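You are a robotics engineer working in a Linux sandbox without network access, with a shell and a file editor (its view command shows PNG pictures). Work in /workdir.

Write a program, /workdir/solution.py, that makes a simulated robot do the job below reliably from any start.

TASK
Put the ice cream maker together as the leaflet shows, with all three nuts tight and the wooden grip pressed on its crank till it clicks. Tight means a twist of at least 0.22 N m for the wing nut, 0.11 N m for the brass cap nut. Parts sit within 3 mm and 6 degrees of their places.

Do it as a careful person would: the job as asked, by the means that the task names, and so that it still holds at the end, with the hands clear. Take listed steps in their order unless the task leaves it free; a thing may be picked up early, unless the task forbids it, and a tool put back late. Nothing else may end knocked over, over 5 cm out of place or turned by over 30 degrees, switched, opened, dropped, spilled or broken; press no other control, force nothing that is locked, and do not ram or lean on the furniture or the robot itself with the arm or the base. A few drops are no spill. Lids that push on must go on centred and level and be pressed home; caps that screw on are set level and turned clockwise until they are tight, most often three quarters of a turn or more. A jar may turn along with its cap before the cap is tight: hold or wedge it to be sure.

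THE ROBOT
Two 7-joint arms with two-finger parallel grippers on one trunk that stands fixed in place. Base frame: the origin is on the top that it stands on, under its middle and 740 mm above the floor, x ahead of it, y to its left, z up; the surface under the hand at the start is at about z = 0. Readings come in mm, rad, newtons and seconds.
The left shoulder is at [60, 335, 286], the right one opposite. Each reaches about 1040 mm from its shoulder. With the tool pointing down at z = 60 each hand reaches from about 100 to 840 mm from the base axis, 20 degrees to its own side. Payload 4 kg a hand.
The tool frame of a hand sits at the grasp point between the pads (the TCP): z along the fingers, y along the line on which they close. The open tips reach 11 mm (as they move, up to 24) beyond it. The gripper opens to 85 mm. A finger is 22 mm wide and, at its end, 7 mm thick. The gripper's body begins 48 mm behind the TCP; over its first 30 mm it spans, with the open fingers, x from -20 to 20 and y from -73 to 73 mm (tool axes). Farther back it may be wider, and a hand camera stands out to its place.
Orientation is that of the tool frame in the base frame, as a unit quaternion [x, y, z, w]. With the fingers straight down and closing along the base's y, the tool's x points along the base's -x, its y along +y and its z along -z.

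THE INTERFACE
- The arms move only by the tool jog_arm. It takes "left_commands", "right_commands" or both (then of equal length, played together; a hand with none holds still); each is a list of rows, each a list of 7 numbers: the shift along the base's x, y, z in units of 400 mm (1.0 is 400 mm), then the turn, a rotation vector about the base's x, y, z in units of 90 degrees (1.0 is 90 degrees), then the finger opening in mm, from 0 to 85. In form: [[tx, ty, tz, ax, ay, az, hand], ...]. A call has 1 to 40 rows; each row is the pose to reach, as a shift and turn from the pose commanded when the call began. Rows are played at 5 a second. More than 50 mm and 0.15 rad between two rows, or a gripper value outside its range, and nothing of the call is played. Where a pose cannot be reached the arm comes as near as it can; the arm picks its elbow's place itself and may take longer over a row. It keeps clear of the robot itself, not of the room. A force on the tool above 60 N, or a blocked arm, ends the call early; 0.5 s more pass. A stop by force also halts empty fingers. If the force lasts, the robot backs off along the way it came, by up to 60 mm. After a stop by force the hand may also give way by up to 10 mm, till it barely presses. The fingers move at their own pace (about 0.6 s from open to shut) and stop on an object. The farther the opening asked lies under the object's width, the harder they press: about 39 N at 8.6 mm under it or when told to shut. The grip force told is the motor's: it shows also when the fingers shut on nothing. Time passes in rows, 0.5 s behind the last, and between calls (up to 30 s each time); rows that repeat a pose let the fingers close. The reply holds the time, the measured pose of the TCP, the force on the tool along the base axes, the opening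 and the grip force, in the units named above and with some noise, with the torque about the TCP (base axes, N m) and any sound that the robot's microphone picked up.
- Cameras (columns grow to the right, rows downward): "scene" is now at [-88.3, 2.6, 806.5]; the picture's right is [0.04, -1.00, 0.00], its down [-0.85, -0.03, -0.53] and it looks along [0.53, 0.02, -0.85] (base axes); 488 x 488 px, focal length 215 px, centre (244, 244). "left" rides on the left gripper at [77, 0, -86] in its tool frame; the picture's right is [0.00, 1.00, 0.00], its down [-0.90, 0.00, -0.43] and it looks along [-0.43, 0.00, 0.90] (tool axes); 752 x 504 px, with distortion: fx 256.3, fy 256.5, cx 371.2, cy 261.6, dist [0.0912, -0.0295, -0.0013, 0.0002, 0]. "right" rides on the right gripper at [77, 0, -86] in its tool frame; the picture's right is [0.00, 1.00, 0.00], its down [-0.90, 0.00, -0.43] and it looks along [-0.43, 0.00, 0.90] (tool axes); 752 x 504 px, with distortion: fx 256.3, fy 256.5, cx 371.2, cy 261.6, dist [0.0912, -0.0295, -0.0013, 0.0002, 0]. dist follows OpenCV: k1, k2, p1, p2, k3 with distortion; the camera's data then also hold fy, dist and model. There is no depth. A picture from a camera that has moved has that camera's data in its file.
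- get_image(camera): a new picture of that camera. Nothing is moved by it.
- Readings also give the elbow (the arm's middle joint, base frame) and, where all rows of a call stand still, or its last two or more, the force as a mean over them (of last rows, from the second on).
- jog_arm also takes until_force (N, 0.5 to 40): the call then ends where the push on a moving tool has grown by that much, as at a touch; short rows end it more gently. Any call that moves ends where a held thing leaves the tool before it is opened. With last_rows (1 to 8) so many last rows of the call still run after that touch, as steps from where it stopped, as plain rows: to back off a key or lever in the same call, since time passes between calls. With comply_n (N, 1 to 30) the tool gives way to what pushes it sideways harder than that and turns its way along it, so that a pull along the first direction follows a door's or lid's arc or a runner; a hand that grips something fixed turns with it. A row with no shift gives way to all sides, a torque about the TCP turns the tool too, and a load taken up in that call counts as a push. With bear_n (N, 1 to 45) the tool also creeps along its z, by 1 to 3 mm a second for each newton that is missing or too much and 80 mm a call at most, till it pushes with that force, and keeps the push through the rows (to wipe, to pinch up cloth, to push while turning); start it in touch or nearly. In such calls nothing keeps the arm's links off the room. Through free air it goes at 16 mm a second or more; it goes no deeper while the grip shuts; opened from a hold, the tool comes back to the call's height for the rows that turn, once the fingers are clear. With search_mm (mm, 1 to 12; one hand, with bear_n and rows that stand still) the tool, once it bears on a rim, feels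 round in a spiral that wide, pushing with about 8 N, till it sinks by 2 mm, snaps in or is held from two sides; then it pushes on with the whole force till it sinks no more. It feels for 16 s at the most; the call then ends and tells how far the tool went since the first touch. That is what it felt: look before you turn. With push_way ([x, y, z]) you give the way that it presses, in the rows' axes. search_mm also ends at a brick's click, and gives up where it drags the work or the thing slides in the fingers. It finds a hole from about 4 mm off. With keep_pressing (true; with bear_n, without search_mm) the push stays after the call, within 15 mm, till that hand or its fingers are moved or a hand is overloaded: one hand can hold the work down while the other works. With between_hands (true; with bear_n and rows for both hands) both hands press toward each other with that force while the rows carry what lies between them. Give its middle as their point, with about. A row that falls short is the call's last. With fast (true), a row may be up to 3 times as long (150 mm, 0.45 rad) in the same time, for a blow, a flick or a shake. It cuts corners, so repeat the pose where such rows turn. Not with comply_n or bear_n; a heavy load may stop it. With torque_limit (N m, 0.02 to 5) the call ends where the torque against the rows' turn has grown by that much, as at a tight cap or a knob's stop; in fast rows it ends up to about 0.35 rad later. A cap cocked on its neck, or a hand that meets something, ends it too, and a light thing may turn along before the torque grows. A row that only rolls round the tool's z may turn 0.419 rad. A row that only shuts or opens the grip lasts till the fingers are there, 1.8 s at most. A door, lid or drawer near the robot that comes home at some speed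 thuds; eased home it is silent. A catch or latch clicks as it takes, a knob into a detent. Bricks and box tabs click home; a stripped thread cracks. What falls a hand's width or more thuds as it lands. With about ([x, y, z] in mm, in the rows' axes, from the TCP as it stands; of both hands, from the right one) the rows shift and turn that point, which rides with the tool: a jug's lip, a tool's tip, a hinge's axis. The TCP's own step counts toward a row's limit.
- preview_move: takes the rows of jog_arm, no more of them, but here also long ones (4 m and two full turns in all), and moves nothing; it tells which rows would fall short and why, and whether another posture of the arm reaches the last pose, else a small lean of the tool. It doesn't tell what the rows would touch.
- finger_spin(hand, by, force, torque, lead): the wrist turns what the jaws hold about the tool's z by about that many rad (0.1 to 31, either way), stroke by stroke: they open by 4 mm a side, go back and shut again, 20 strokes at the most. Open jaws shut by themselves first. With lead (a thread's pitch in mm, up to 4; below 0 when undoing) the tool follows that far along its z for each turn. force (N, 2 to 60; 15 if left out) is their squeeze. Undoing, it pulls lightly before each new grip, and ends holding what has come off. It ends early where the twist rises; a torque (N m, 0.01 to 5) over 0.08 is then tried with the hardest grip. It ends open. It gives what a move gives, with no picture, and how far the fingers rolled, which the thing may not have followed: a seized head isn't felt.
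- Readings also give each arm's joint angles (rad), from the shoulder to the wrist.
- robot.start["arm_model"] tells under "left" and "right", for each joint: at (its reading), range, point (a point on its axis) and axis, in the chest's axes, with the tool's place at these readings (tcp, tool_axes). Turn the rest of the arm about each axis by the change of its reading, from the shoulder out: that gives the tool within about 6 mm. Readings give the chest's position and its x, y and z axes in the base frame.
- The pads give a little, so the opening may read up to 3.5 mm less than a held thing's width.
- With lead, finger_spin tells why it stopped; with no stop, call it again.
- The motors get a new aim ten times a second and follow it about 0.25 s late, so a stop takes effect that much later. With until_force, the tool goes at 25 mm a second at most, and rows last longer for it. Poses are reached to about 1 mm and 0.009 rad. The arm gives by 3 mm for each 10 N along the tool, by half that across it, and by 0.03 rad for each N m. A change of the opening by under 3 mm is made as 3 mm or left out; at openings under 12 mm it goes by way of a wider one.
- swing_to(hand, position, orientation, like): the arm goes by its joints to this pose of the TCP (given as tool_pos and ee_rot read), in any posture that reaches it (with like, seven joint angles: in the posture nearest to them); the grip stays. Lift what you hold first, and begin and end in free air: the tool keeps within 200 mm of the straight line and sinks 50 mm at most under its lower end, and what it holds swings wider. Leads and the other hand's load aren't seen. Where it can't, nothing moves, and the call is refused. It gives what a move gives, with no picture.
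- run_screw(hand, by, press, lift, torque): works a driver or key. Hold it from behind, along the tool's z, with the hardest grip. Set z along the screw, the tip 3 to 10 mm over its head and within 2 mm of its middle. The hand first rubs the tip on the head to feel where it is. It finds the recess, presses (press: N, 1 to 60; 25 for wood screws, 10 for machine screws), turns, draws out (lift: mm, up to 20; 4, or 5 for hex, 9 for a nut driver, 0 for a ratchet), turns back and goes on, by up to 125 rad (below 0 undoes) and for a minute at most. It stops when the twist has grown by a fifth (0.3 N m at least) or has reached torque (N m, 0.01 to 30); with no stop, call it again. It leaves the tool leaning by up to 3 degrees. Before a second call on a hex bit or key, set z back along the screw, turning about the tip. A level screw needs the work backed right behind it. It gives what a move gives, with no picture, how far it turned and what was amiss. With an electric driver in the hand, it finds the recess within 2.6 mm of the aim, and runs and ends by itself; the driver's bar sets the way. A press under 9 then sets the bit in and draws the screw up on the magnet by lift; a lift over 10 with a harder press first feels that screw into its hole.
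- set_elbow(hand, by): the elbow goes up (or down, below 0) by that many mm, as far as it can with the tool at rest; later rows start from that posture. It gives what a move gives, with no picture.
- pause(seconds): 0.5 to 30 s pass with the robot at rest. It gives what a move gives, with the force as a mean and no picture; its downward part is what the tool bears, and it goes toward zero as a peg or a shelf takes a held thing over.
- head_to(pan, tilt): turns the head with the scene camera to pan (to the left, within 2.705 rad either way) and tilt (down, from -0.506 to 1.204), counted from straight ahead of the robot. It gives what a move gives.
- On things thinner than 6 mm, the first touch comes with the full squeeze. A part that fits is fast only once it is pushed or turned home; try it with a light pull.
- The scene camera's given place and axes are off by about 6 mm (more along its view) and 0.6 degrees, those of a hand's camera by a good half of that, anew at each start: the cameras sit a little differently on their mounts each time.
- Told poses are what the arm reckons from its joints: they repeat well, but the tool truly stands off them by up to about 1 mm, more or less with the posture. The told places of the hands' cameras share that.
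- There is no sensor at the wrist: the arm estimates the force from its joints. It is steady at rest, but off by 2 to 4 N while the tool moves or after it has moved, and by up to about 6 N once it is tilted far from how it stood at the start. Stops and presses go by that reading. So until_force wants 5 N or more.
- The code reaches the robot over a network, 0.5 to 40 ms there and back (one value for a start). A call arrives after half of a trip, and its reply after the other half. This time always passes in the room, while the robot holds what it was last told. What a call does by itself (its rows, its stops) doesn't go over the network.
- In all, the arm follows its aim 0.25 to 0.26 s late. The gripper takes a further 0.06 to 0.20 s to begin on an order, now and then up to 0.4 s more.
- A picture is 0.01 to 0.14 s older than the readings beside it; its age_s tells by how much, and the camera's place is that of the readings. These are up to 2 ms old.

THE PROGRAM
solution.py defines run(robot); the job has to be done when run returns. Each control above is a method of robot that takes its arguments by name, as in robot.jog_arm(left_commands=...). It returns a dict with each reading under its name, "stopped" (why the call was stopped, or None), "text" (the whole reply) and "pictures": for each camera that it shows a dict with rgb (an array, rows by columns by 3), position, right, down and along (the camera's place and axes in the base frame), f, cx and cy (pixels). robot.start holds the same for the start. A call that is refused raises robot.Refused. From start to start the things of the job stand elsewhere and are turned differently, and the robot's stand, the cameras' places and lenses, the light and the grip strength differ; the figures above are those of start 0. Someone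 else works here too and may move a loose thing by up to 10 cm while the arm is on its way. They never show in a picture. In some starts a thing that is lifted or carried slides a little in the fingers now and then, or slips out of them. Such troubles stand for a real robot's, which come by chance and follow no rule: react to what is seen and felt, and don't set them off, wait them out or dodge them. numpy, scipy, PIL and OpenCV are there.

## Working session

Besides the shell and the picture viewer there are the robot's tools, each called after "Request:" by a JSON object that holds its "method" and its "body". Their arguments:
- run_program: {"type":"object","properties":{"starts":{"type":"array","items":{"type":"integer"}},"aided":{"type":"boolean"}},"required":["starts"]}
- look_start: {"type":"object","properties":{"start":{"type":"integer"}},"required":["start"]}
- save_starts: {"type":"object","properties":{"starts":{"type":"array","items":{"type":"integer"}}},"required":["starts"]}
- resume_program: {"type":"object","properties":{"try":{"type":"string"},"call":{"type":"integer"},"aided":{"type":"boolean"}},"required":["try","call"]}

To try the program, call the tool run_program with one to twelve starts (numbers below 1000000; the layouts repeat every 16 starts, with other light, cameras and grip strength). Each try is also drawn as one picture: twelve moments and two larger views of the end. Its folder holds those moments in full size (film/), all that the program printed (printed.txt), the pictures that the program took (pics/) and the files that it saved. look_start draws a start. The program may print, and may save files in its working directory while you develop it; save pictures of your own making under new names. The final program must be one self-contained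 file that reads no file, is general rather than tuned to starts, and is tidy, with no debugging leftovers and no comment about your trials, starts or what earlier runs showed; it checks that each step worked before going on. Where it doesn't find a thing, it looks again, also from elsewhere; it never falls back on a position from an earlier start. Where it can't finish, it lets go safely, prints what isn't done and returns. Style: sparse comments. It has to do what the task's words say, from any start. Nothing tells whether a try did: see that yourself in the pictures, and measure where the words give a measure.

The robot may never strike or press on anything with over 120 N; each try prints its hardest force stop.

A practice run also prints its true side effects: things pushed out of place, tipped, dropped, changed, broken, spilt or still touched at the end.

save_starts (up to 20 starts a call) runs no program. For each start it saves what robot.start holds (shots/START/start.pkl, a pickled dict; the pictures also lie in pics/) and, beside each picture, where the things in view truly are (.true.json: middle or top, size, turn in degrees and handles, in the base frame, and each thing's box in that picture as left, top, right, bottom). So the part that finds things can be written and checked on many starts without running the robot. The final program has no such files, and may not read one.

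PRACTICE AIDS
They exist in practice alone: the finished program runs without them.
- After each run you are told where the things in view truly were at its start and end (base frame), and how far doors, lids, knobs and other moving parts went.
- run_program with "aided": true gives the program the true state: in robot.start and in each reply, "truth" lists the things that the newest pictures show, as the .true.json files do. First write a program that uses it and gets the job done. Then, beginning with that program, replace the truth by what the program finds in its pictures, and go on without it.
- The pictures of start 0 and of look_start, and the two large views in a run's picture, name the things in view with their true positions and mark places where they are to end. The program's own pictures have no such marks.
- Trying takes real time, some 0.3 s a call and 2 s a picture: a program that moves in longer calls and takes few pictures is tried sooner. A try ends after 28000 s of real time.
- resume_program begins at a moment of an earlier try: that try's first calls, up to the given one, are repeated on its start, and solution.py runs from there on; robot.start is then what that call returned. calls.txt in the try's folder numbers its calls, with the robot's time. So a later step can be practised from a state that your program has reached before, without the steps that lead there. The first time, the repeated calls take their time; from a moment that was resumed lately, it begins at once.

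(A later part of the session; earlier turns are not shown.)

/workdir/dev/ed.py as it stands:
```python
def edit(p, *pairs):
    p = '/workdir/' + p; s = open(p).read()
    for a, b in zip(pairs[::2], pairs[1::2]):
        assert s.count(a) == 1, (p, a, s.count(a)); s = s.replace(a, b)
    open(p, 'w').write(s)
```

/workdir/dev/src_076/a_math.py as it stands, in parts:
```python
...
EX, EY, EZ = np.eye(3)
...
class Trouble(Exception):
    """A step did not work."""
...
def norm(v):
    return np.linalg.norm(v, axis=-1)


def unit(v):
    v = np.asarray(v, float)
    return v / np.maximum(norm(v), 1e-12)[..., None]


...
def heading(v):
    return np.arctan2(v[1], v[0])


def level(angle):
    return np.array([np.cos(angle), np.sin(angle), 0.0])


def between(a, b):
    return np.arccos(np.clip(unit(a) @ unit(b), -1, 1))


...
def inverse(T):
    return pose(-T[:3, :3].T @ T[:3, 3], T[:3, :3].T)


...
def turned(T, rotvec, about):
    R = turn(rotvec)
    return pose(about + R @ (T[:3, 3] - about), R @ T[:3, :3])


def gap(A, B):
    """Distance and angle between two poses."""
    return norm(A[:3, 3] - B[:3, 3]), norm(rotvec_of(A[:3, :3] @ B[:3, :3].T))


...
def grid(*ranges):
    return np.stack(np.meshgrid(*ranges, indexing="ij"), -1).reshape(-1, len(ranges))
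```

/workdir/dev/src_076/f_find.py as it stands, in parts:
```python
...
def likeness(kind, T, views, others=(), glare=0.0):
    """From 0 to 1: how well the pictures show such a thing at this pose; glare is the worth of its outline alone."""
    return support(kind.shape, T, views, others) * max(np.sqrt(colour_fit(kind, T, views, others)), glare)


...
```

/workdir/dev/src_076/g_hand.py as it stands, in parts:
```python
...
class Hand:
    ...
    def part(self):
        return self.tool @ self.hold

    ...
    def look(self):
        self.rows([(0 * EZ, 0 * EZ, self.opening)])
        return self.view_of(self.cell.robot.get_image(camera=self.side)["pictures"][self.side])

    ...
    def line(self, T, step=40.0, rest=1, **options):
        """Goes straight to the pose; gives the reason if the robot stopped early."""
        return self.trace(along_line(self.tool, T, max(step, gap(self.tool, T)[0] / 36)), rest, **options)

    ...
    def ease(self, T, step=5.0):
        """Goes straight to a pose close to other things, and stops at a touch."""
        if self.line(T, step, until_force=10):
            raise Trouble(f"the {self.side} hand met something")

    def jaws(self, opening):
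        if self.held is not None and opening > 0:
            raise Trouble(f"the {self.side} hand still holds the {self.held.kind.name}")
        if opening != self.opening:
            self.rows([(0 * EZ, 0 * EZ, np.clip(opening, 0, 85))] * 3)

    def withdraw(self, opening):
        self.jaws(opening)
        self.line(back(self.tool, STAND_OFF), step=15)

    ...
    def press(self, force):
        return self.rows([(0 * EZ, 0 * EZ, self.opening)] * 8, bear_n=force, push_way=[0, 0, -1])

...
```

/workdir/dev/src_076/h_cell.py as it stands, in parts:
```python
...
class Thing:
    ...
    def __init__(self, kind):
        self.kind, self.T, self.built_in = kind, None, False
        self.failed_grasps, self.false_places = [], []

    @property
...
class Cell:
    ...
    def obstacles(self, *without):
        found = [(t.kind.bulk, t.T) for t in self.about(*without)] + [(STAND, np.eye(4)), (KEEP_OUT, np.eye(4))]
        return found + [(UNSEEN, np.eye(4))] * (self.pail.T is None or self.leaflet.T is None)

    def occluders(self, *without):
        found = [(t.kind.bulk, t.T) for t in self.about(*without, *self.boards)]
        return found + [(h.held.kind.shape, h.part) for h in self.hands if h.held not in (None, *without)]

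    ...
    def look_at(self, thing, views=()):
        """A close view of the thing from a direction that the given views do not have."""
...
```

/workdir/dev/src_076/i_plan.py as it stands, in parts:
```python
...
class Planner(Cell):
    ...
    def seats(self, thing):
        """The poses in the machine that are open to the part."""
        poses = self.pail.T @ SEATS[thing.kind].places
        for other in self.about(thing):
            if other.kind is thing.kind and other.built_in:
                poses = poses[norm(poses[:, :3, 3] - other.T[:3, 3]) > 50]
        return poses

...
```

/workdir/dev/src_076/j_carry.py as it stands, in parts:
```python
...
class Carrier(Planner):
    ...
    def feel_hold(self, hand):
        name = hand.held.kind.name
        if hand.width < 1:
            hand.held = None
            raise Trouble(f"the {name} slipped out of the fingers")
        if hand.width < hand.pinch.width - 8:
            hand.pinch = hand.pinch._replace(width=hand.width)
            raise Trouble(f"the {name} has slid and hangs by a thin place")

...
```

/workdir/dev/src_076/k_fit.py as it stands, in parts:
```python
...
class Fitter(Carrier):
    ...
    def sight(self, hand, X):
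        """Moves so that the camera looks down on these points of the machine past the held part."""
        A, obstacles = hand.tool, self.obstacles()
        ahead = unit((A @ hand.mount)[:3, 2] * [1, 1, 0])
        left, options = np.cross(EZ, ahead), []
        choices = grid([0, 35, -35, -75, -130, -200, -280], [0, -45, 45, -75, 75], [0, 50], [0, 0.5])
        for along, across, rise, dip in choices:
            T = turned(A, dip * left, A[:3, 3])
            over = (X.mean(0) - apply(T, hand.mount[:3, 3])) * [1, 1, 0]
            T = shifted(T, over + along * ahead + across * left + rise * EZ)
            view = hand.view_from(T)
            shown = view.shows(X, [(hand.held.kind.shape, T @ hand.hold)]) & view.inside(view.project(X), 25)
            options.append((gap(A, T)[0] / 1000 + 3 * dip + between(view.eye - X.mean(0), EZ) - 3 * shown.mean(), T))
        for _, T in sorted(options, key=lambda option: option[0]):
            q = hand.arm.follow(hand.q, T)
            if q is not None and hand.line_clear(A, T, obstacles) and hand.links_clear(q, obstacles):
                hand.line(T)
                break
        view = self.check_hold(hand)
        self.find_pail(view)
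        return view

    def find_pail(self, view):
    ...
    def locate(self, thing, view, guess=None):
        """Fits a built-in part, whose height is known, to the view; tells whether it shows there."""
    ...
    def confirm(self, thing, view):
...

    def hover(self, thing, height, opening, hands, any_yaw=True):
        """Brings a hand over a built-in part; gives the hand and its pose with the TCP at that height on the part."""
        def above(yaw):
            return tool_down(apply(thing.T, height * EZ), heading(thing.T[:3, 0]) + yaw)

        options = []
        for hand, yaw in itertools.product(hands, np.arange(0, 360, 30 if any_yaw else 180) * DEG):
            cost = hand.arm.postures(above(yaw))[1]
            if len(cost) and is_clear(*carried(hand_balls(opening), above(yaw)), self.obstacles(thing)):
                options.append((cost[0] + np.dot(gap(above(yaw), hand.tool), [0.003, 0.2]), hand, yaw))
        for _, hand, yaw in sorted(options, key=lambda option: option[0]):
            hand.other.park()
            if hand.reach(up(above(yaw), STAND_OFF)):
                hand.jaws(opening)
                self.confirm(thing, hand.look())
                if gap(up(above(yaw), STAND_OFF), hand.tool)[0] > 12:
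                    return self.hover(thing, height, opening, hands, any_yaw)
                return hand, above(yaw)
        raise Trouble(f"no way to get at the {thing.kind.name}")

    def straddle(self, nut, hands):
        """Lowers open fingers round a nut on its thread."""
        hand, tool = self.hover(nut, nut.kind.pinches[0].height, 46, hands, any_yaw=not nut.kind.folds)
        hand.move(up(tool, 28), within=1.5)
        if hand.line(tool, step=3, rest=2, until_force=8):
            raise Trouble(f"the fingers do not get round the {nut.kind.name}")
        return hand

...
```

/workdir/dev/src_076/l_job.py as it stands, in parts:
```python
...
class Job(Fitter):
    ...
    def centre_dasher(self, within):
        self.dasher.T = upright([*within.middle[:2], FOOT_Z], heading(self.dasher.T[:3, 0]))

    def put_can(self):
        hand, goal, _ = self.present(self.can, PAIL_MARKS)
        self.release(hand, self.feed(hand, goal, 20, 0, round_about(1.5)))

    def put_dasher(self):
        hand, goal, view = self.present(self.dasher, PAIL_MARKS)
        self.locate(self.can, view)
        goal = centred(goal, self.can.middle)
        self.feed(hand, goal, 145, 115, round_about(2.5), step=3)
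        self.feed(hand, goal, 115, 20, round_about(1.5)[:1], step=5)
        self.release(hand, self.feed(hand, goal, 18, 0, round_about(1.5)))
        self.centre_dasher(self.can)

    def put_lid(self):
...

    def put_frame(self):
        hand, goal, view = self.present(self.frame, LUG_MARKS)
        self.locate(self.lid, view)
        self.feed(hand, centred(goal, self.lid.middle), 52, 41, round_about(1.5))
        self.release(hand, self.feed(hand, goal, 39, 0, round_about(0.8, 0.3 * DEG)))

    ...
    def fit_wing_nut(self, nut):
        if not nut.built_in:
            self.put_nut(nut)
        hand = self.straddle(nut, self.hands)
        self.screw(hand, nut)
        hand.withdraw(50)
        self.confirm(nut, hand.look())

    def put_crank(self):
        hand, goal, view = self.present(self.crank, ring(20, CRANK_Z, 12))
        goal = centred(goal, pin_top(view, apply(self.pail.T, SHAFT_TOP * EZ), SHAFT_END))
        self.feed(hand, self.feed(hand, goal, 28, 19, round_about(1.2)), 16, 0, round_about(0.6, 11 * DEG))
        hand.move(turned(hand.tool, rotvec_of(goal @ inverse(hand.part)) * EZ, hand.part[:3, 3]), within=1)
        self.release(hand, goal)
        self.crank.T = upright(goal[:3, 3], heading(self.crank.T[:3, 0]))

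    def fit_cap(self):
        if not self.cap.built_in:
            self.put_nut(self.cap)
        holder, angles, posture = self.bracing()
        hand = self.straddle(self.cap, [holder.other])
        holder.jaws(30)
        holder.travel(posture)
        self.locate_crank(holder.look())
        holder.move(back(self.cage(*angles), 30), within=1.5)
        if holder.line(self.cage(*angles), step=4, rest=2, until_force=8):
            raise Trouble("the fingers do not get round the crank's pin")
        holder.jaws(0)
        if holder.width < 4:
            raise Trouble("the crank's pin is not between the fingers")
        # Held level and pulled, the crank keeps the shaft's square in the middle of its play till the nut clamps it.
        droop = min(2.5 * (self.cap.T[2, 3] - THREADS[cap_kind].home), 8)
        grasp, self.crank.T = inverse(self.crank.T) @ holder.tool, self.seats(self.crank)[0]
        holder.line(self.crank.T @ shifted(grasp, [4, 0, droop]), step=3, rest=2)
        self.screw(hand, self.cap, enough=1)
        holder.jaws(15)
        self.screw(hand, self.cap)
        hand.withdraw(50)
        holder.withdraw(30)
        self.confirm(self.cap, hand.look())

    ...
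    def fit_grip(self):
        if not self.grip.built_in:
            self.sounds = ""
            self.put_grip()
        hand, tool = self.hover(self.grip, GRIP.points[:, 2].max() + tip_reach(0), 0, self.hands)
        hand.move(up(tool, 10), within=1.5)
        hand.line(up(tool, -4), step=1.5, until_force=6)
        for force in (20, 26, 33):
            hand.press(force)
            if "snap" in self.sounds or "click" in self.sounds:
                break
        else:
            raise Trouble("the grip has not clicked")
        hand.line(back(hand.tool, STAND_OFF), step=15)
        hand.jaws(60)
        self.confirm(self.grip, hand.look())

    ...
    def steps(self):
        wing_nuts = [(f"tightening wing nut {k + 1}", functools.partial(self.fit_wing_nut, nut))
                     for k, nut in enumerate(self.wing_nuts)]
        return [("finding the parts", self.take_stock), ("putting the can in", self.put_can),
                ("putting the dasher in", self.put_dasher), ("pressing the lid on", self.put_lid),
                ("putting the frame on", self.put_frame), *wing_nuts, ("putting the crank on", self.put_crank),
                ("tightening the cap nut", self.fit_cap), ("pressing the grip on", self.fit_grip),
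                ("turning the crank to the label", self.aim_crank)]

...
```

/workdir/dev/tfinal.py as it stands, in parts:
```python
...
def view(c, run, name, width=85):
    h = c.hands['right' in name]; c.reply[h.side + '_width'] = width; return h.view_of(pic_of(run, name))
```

```bash
cd /workdir && python3 - <<'E'
exec(open('dev/ed.py').read())
edit('src/h_cell.py',
'''        self.failed_grasps, self.false_places = [], []
''','''        self.failed_grasps, self.false_places, self.slipped_at = [], [], None
''')
edit('src/j_carry.py',
'''        if hand.width < 1:
            hand.held = None
''','''        if hand.width < 1:
            hand.held.slipped_at, hand.held = hand.part, None
''')
edit('src/g_hand.py',
'''        if self.line(T, step, until_force=10):
            raise Trouble(f"the {self.side} hand met something")
''','''        stopped = self.line(T, step, until_force=10)
        if stopped:
            raise Trouble(f"the {self.side} hand did not get there ({stopped})")
''')
edit('src/k_fit.py',
'''        A, obstacles = hand.tool, self.obstacles()
        ahead = unit((A @ hand.mount)[:3, 2] * [1, 1, 0])
        left, options = np.cross(EZ, ahead), []
        choices = grid([0, 35, -35, -75, -130, -200, -280], [0, -45, 45, -75, 75], [0, 50], [0, 0.5])
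        for along, across, rise, dip in choices:
            T = turned(A, dip * left, A[:3, 3])
''','''        A, obstacles, options = hand.tool, self.obstacles(), []
        facing = (A @ hand.mount)[:3, 2]
        # A camera that looks out level has to go far back, for which the arm may need to turn it.
        yaws = [0, 0.6, -0.6] if facing[2] > -0.5 else [0]
        choices = grid([0, 35, -35, -75, -130, -200, -280], [0, -45, 45, -75, 75], [0, 50], [0, 0.5], yaws)
        for along, across, rise, dip, yaw in choices:
            ahead = level(heading(facing) + yaw)
            left = np.cross(EZ, ahead)
            T = turned(turned(A, yaw * EZ, A[:3, 3]), dip * left, A[:3, 3])
''',
'''            options.append((gap(A, T)[0] / 1000 + 3 * dip + between(view.eye - X.mean(0), EZ) - 3 * shown.mean(), T))
''','''            effort = gap(A, T)[0] / 1000 + 3 * dip + 0.3 * abs(yaw)
            options.append((effort + between(view.eye - X.mean(0), EZ) - 3 * shown.mean(), T))
''',
'''    def hover(self, thing,''','''    def fell_home(self, thing):
        """Whether a part that slipped out over its seat shows in it from two sides; then it counts as built in."""
        last, thing.slipped_at = thing.slipped_at, None
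        if last is None:
            return False
        seat = min(self.seats(thing), key=lambda T: np.dot(gap(T, last), [1, 100]))
        if norm((seat - last)[:2, 3]) > 30:
            return False
        thing.T, place, views = seat, inverse(self.pail.T) @ seat, []
        while len(views) < 2:
            views.append(self.look_at(thing, views))
            self.find_pail(views[-1])
            seat = self.pail.T @ place
            if not (self.locate(thing, views[-1], seat) and gap(thing.T, seat)[0] < 3.5
                    and likeness(thing.kind, thing.T, views[-1:], self.occluders(thing)) > 0.3):
                thing.T = None
                return False
        thing.built_in = True
        return True

    def hover(self, thing,''',
'''    def straddle(self, nut, hands):
        """Lowers open fingers round a nut on its thread."""
        hand, tool = self.hover(nut, nut.kind.pinches[0].height, 46, hands, any_yaw=not nut.kind.folds)
''','''    def straddle(self, thing, hands):
        """Lowers open fingers round a built-in part."""
        hand, tool = self.hover(thing, thing.kind.pinches[0].height, 46, hands, any_yaw=not thing.kind.folds)
''','''do not get round the {nut.kind.name}''','''do not get round the {thing.kind.name}''')
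edit('src/l_job.py',
'''    def put_can(self):
''','''    def put_can(self):
        if self.fell_home(self.can):
            return
''',
'''    def put_dasher(self):
''','''    def put_dasher(self):
        if self.fell_home(self.dasher):
            return
''',
'''    def put_frame(self):
''','''    def fit_lid(self):
        if not self.lid.built_in and not self.fell_home(self.lid):
            return self.put_lid()
        hand = self.straddle(self.lid, self.hands)
        hand.jaws(0)
        hand.press(18)
        hand.withdraw(46)
        self.confirm(self.lid, hand.look())
        self.centre_dasher(self.lid)

    def put_frame(self):
        if self.fell_home(self.frame):
            return
''',
'''        if not nut.built_in:
''','''        if not nut.built_in and not self.fell_home(nut):
''',
'''    def put_crank(self):
''','''    def put_crank(self):
        if self.fell_home(self.crank):
            return
''',
'''        if not self.cap.built_in:
''','''        if not self.cap.built_in and not self.fell_home(self.cap):
''',
'''        if not self.grip.built_in:
            self.sounds = ""
''','''        if not self.grip.built_in and not self.fell_home(self.grip):
            self.sounds = ""
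''',
'''("pressing the lid on", self.put_lid)''','''("pressing the lid on", self.fit_lid)''')
E
grep -n "def level" -A3 src/a_math.py; grep -n "def heading" -A3 src/a_math.py; awk 'length>120' src/*.py; sh dev/both.sh dev/tsight.py
```

```text
49:def level(angle):
50-    return np.array([np.cos(angle), np.sin(angle), 0.0])
51-
52-
45:def heading(v):
46-    return np.arctan2(v[1], v[0])
47-
48-
0 l 0.79/0.79(184,34) 0.79/0.79(184,34) 0.79/0.79(184,34) 0.79/0.79(184,34) 0.46/0.33(94,34) 0.4s
1 r 0.64/0.54(172,34) 0.64/0.54(172,34) 0.64/0.54(172,34) 0.64/0.54(172,34) 0.64/0.54(172,34) 0.4s
2 l 0.82/0.42(152,0) 0.57/0.33(84,0) 0.75/0.29(154,34) 0.82/0.42(152,0) 0.82/0.42(152,0) 0.4s
3 r 0.71/0.42(155,34) 0.71/0.42(155,34) 0.71/0.42(155,34) 0.71/0.42(155,34) 0.71/0.42(155,34) 0.4s
4 r 0.82/0.38(156,0) 0.82/0.42(90,28) 0.82/0.38(156,0) 0.82/0.38(156,0) 0.82/0.38(156,0) 0.3s
5 l 0.43/0.17(77,0) 0.43/0.17(77,0) 0.61/0.29(87,34) 0.43/0.17(77,0) 0.43/0.17(77,0) 0.4s
6 r 0.71/0.54(167,0) 0.71/0.54(167,0) 0.71/0.54(167,0) 0.68/0.58(167,34) 0.71/0.54(167,0) 0.3s
7 l 0.75/0.42(168,0) 0.75/0.42(168,0) 0.75/0.42(168,0) 0.57/0.33(163,34) 0.75/0.42(168,0) 0.3s
8 l 0.57/0.17(74,34) 0.57/0.17(74,34) 0.57/0.17(74,34) 0.57/0.17(74,34) 0.79/0.33(161,34) 0.4s
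9 l 0.57/0.17(78,34) 0.79/0.75(176,34) 0.79/0.75(176,34) 0.57/0.17(78,34) 0.57/0.17(78,34) 0.4s
10 r 0.64/0.54(170,34) 0.64/0.54(170,34) 0.64/0.54(170,34) 0.32/0.00(46,0) 0.32/0.00(43,0) 0.4s
11 l 0.36/0.00(48,0) 0.36/0.00(48,0) 0.36/0.00(48,0) 0.36/0.00(48,0) 0.36/0.00(48,0) 0.4s
12 l 0.68/0.54(175,34) 0.68/0.54(175,34) 0.68/0.54(175,34) 0.68/0.54(175,34) 0.68/0.54(175,34) 0.4s
13 l 0.61/0.33(88,34) 0.61/0.33(88,34) 0.61/0.33(88,34) 0.61/0.33(88,34) 0.61/0.33(88,34) 0.4s
14 l 0.64/0.42(180,34) 0.64/0.42(180,34) 0.64/0.42(180,34) 0.64/0.42(180,34) 0.64/0.42(180,34) 0.3s
15 l 0.68/0.62(175,0) 0.71/0.58(174,34) 0.68/0.62(175,0) 0.68/0.62(175,0) 0.68/0.62(175,0) 0.4s
```

```bash
cd /workdir && cmp solution.py dev/final_076.py && wc -l src/*.py && diff -r src dev/src_076
```

```text
   113 src/a_math.py
   138 src/b_shape.py
   320 src/c_view.py
   122 src/d_arm.py
   266 src/e_parts.py
   170 src/f_find.py
   348 src/g_hand.py
   247 src/h_cell.py
   260 src/i_plan.py
   213 src/j_carry.py
   279 src/k_fit.py
   241 src/l_job.py
  2717 total
diff -r src/g_hand.py dev/src_076/g_hand.py
252,254c252,253
<         stopped = self.line(T, step, until_force=10)
<         if stopped:
<             raise Trouble(f"the {self.side} hand did not get there ({stopped})")
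---
>         if self.line(T, step, until_force=10):
>             raise Trouble(f"the {self.side} hand met something")
diff -r src/h_cell.py dev/src_076/h_cell.py
16c16
<         self.failed_grasps, self.false_places, self.slipped_at = [], [], None
---
>         self.failed_grasps, self.false_places = [], []
diff -r src/j_carry.py dev/src_076/j_carry.py
97c97
<             hand.held.slipped_at, hand.held = hand.part, None
---
>             hand.held = None
diff -r src/k_fit.py dev/src_076/k_fit.py
65,73c65,70
<         A, obstacles, options = hand.tool, self.obstacles(), []
<         facing = (A @ hand.mount)[:3, 2]
<         # A camera that looks out level has to go far back, for which the arm may need to turn it.
<         yaws = [0, 0.6, -0.6] if facing[2] > -0.5 else [0]
<         choices = grid([0, 35, -35, -75, -130, -200, -280], [0, -45, 45, -75, 75], [0, 50], [0, 0.5], yaws)
<         for along, across, rise, dip, yaw in choices:
<             ahead = level(heading(facing) + yaw)
<             left = np.cross(EZ, ahead)
<             T = turned(turned(A, yaw * EZ, A[:3, 3]), dip * left, A[:3, 3])
---
>         A, obstacles = hand.tool, self.obstacles()
>         ahead = unit((A @ hand.mount)[:3, 2] * [1, 1, 0])
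>         left, options = np.cross(EZ, ahead), []
>         choices = grid([0, 35, -35, -75, -130, -200, -280], [0, -45, 45, -75, 75], [0, 50], [0, 0.5])
>         for along, across, rise, dip in choices:
>             T = turned(A, dip * left, A[:3, 3])
78,79c75
<             effort = gap(A, T)[0] / 1000 + 3 * dip + 0.3 * abs(yaw)
<             options.append((effort + between(view.eye - X.mean(0), EZ) - 3 * shown.mean(), T))
---
>             options.append((gap(A, T)[0] / 1000 + 3 * dip + between(view.eye - X.mean(0), EZ) - 3 * shown.mean(), T))
181,200d176
<     def fell_home(self, thing):
<         """Whether a part that slipped out over its seat shows in it from two sides; then it counts as built in."""
<         last, thing.slipped_at = thing.slipped_at, None
<         if last is None:
<             return False
<         seat = min(self.seats(thing), key=lambda T: np.dot(gap(T, last), [1, 100]))
<         if norm((seat - last)[:2, 3]) > 30:
<             return False
<         thing.T, place, views = seat, inverse(self.pail.T) @ seat, []
<         while len(views) < 2:
<             views.append(self.look_at(thing, views))
<             self.find_pail(views[-1])
<             seat = self.pail.T @ place
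<             if not (self.locate(thing, views[-1], seat) and gap(thing.T, seat)[0] < 3.5
<                     and likeness(thing.kind, thing.T, views[-1:], self.occluders(thing)) > 0.3):
<                 thing.T = None
<                 return False
<         thing.built_in = True
<         return True
< 
221,223c197,199
<     def straddle(self, thing, hands):
<         """Lowers open fingers round a built-in part."""
<         hand, tool = self.hover(thing, thing.kind.pinches[0].height, 46, hands, any_yaw=not thing.kind.folds)
---
>     def straddle(self, nut, hands):
>         """Lowers open fingers round a nut on its thread."""
>         hand, tool = self.hover(nut, nut.kind.pinches[0].height, 46, hands, any_yaw=not nut.kind.folds)
226c202
<             raise Trouble(f"the fingers do not get round the {thing.kind.name}")
---
>             raise Trouble(f"the fingers do not get round the {nut.kind.name}")
diff -r src/l_job.py dev/src_076/l_job.py
31,32d30
<         if self.fell_home(self.can):
<             return
37,38d34
<         if self.fell_home(self.dasher):
<             return
61,70d56
<     def fit_lid(self):
<         if not self.lid.built_in and not self.fell_home(self.lid):
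<             return self.put_lid()
<         hand = self.straddle(self.lid, self.hands)
<         hand.jaws(0)
<         hand.press(18)
<         hand.withdraw(46)
<         self.confirm(self.lid, hand.look())
<         self.centre_dasher(self.lid)
< 
72,73d57
<         if self.fell_home(self.frame):
<             return
86c70
<         if not nut.built_in and not self.fell_home(nut):
---
>         if not nut.built_in:
94,95d77
<         if self.fell_home(self.crank):
<             return
104c86
<         if not self.cap.built_in and not self.fell_home(self.cap):
---
>         if not self.cap.built_in:
136c118
<         if not self.grip.built_in and not self.fell_home(self.grip):
---
>         if not self.grip.built_in:
212c194
<                 ("putting the dasher in", self.put_dasher), ("pressing the lid on", self.fit_lid),
---
>                 ("putting the dasher in", self.put_dasher), ("pressing the lid on", self.put_lid),
```

```bash
cd /workdir && cat dev/drop.py && cat dev/mk.py && cat dev/job.py && cat dev/build.sh && cat dev/sum.sh
```

```text
_pick = Carrier.pick; _dropped = set(); _rng = None
def _dropping(c, thing, plan, views):
    global _rng
    ok = _pick(c, thing, plan, views); k = thing.kind.name; h = plan.hand
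    if _rng is None: _rng = np.random.default_rng(int(abs(START['left_tool_pos'][0]) * 10)); _dropped.update(_rng.choice(['can', 'dasher', 'lid', 'frame', 'wing nut', 'grip'], 3, replace=False).tolist())
    if ok and k not in _dropped:
        _dropped.add(k); tilt = {'cap nut': 60, 'crank': 45, 'can': 5, 'frame': 15}.get(k, 20) * DEG
        for _ in range(20):
            a = _rng.uniform(0, 7) if k != 'crank' else heading(h.part[:3, 0]) + np.pi * _rng.integers(2)
            T = turned(up(h.tool, _rng.uniform(20, 110)), level(a) * tilt, h.tool[:3, 3] + 60 * EZ)
            if h.arm.follow(h.q, T) is not None and h.line_clear(h.tool, T, c.obstacles(), 10): h.line(T); break
        log('DROP', k, fmt(h.part)); h.rows([(0 * EZ, 0 * EZ, min(h.width + 30, 85))] * 3); h.rows([(0 * EZ, 0 * EZ, 0)] * 3); truth(k, h.side)
    return ok
Carrier.pick = _dropping
"""mk.py [-r run tag] files... : builds a dev solution.py (src + harness + files)"""
import sys, glob, base64, pickle, py_compile
a = sys.argv[1:]; head = 'STATE, CALL0 = None, 0\n'
if a and a[0] == '-r':
    b = open(f'/workdir/runs/{a[1]}/state_{a[2]}.pkl', 'rb').read(); n = pickle.loads(b)['call']
    head = f'STATE, CALL0 = {base64.b64encode(b)!r}, {n}\nTAG0 = {a[2]!r}\n'; print('resume', a[1], 'call', n); a = a[3:]
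else: head += 'TAG0 = None\n'
s = ''.join(open(f).read() for f in sorted(glob.glob('/workdir/src/*.py'))) + '\n' + head + ''.join(open(f).read() for f in ['/workdir/dev/harness.py', *a])
open('/workdir/solution.py', 'w').write(s); py_compile.compile('/workdir/solution.py', doraise=True)

def _located(r, c, t, v, *a):
    if t.T is not None: snap(v, [(t.kind.shape, t.T)], 'loc_' + t.kind.name); return fmt(t.T) + ' sup %.2f like %.2f' % (support(t.kind.shape, t.T, [v], c.occluders(t)), likeness(t.kind, t.T, [v], c.occluders(t)))
watch(Fitter, 'locate', _located)
watch(Fitter, 'find_pail', lambda r, c, v: (snap(v, [(PAIL, c.pail.T)], 'pail'), fmt(c.pail.T))[1])
watch(globals(), 'pin_top', lambda r, v, p, radius: (snap(v, [(Shape([lathe((radius + 1.5, -0.1), (radius + 1.5, 0))]), pose(r))], 'pin'), '%s from %s eye %s' % (r, r - p, v.eye - r))[1])
watch(globals(), 'shaft_end', lambda r, v, m, o: (snap(v, [(Shape([lathe((3.6, -0.1), (3.6, 0))]), pose(r))], 'shaft'), '%s' % (r - m))[1])
watch(Fitter, 'feed', lambda r, c, h, *a: 'held at ' + fmt(h.part))
watch(Job, 'free')
watch(Fitter, 'bracing', lambda r, c: '%s %s' % (r[0].side, r[1] / DEG))
_route = Hand.route
def route(h, a, b):
    t = time.process_time(); r = _route(h, a, b); t = time.process_time() - t
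    if h.held is not None or t > 2 or len(r) > 2: log('ROUTE', h.side, h.held and h.held.kind.name, [round(h.arm.tool_at(q)[2, 3]) for q in (a, *r, b)], '%.1fs' % t)
    return r
Hand.route = route
watch(Carrier, 'bring', lambda r, c, h, *a: 'LOW q %s' % h.q)
def truths(*names):
    if 'truth' in PX.start:
        log('   TRUTH', [(t['name'].split()[-1], *t['centre'], t.get('yaw'), t.get('tilt')) for t in PX.get_image(camera='scene')['truth'] if t['centre'][2] > 60 and 'leaflet' not in t['name'] and 'toaster' not in t['name']])
def yaws(tag):
    if 'truth' in PX.start:
        seen = {t['name'].split()[-2]+t['name'].split()[-1] if ' ' in t['name'] else t['name']: (t['yaw'], t['tilt']) for cam in ('scene', 'left', 'right') for t in PX.get_image(camera=cam)['truth'] if t['name'] in ('dasher', 'crank arm', 'brass cap nut', 'cross frame')}
        log('   YAWS', tag, seen)
watch(Fitter, "screw", lambda r, c, h, n, **k: yaws('screwed') if n is c.cap else '')
watch(Fitter, 'locate_crank', lambda r, c, v: yaws('before'))
def run(robot):
    c = make(Job, robot); first = 0 if TAG0 is None else 1 + int(TAG0[1:]) if TAG0[0] == 's' and TAG0[1:].isdigit() else 1
    if TAG0 in ('survey', 'examined') and c.pail.T[1, 1] < 0: c.pail.T = c.pail.T @ upright(0, np.pi)
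    PX.job = c; steps = c.steps(); manage = c.manage
    def managed(name, step):
        k = [s[0] for s in steps].index(name); log('=====', k, name)
        def logged():
            try: step()
            except Trouble as e: log('!!!!! TROUBLE', e); raise
            except Exception: log('!!!!! CRASH', traceback.format_exc()[-900:]); raise
        r = manage(name, logged); truths(); k == 8 and yaws('after'); save_state(c, 's%d' % k)
        return r
    c.manage = managed; c.steps = lambda: steps[first:globals().get('LAST', 10) + 1]
    try: c.assemble()
    except Exception: log(traceback.format_exc()[-900:]); print(traceback.format_exc()[-300:])
    import resource; log('END cpu %.0f mem %.0f' % (time.process_time(), resource.getrusage(resource.RUSAGE_SELF).ru_maxrss / 1024))
#!/bin/sh
cd /workdir; cat src/*.py "$@" > solution.py; python3 -m py_compile solution.py
#!/bin/sh
# sum.sh run : one line per start
for r in /workdir/runs/$1_*; do echo "$(basename $r): $(grep -E '=====|END' $r/log.txt | awk '{printf "%s:%s ", ($3=="END"?"END":$4), $1} $3=="END" {print $2, $5, $7}')"; grep -E '!!!!!|Error' $r/log.txt | cut -c1-130; done
```

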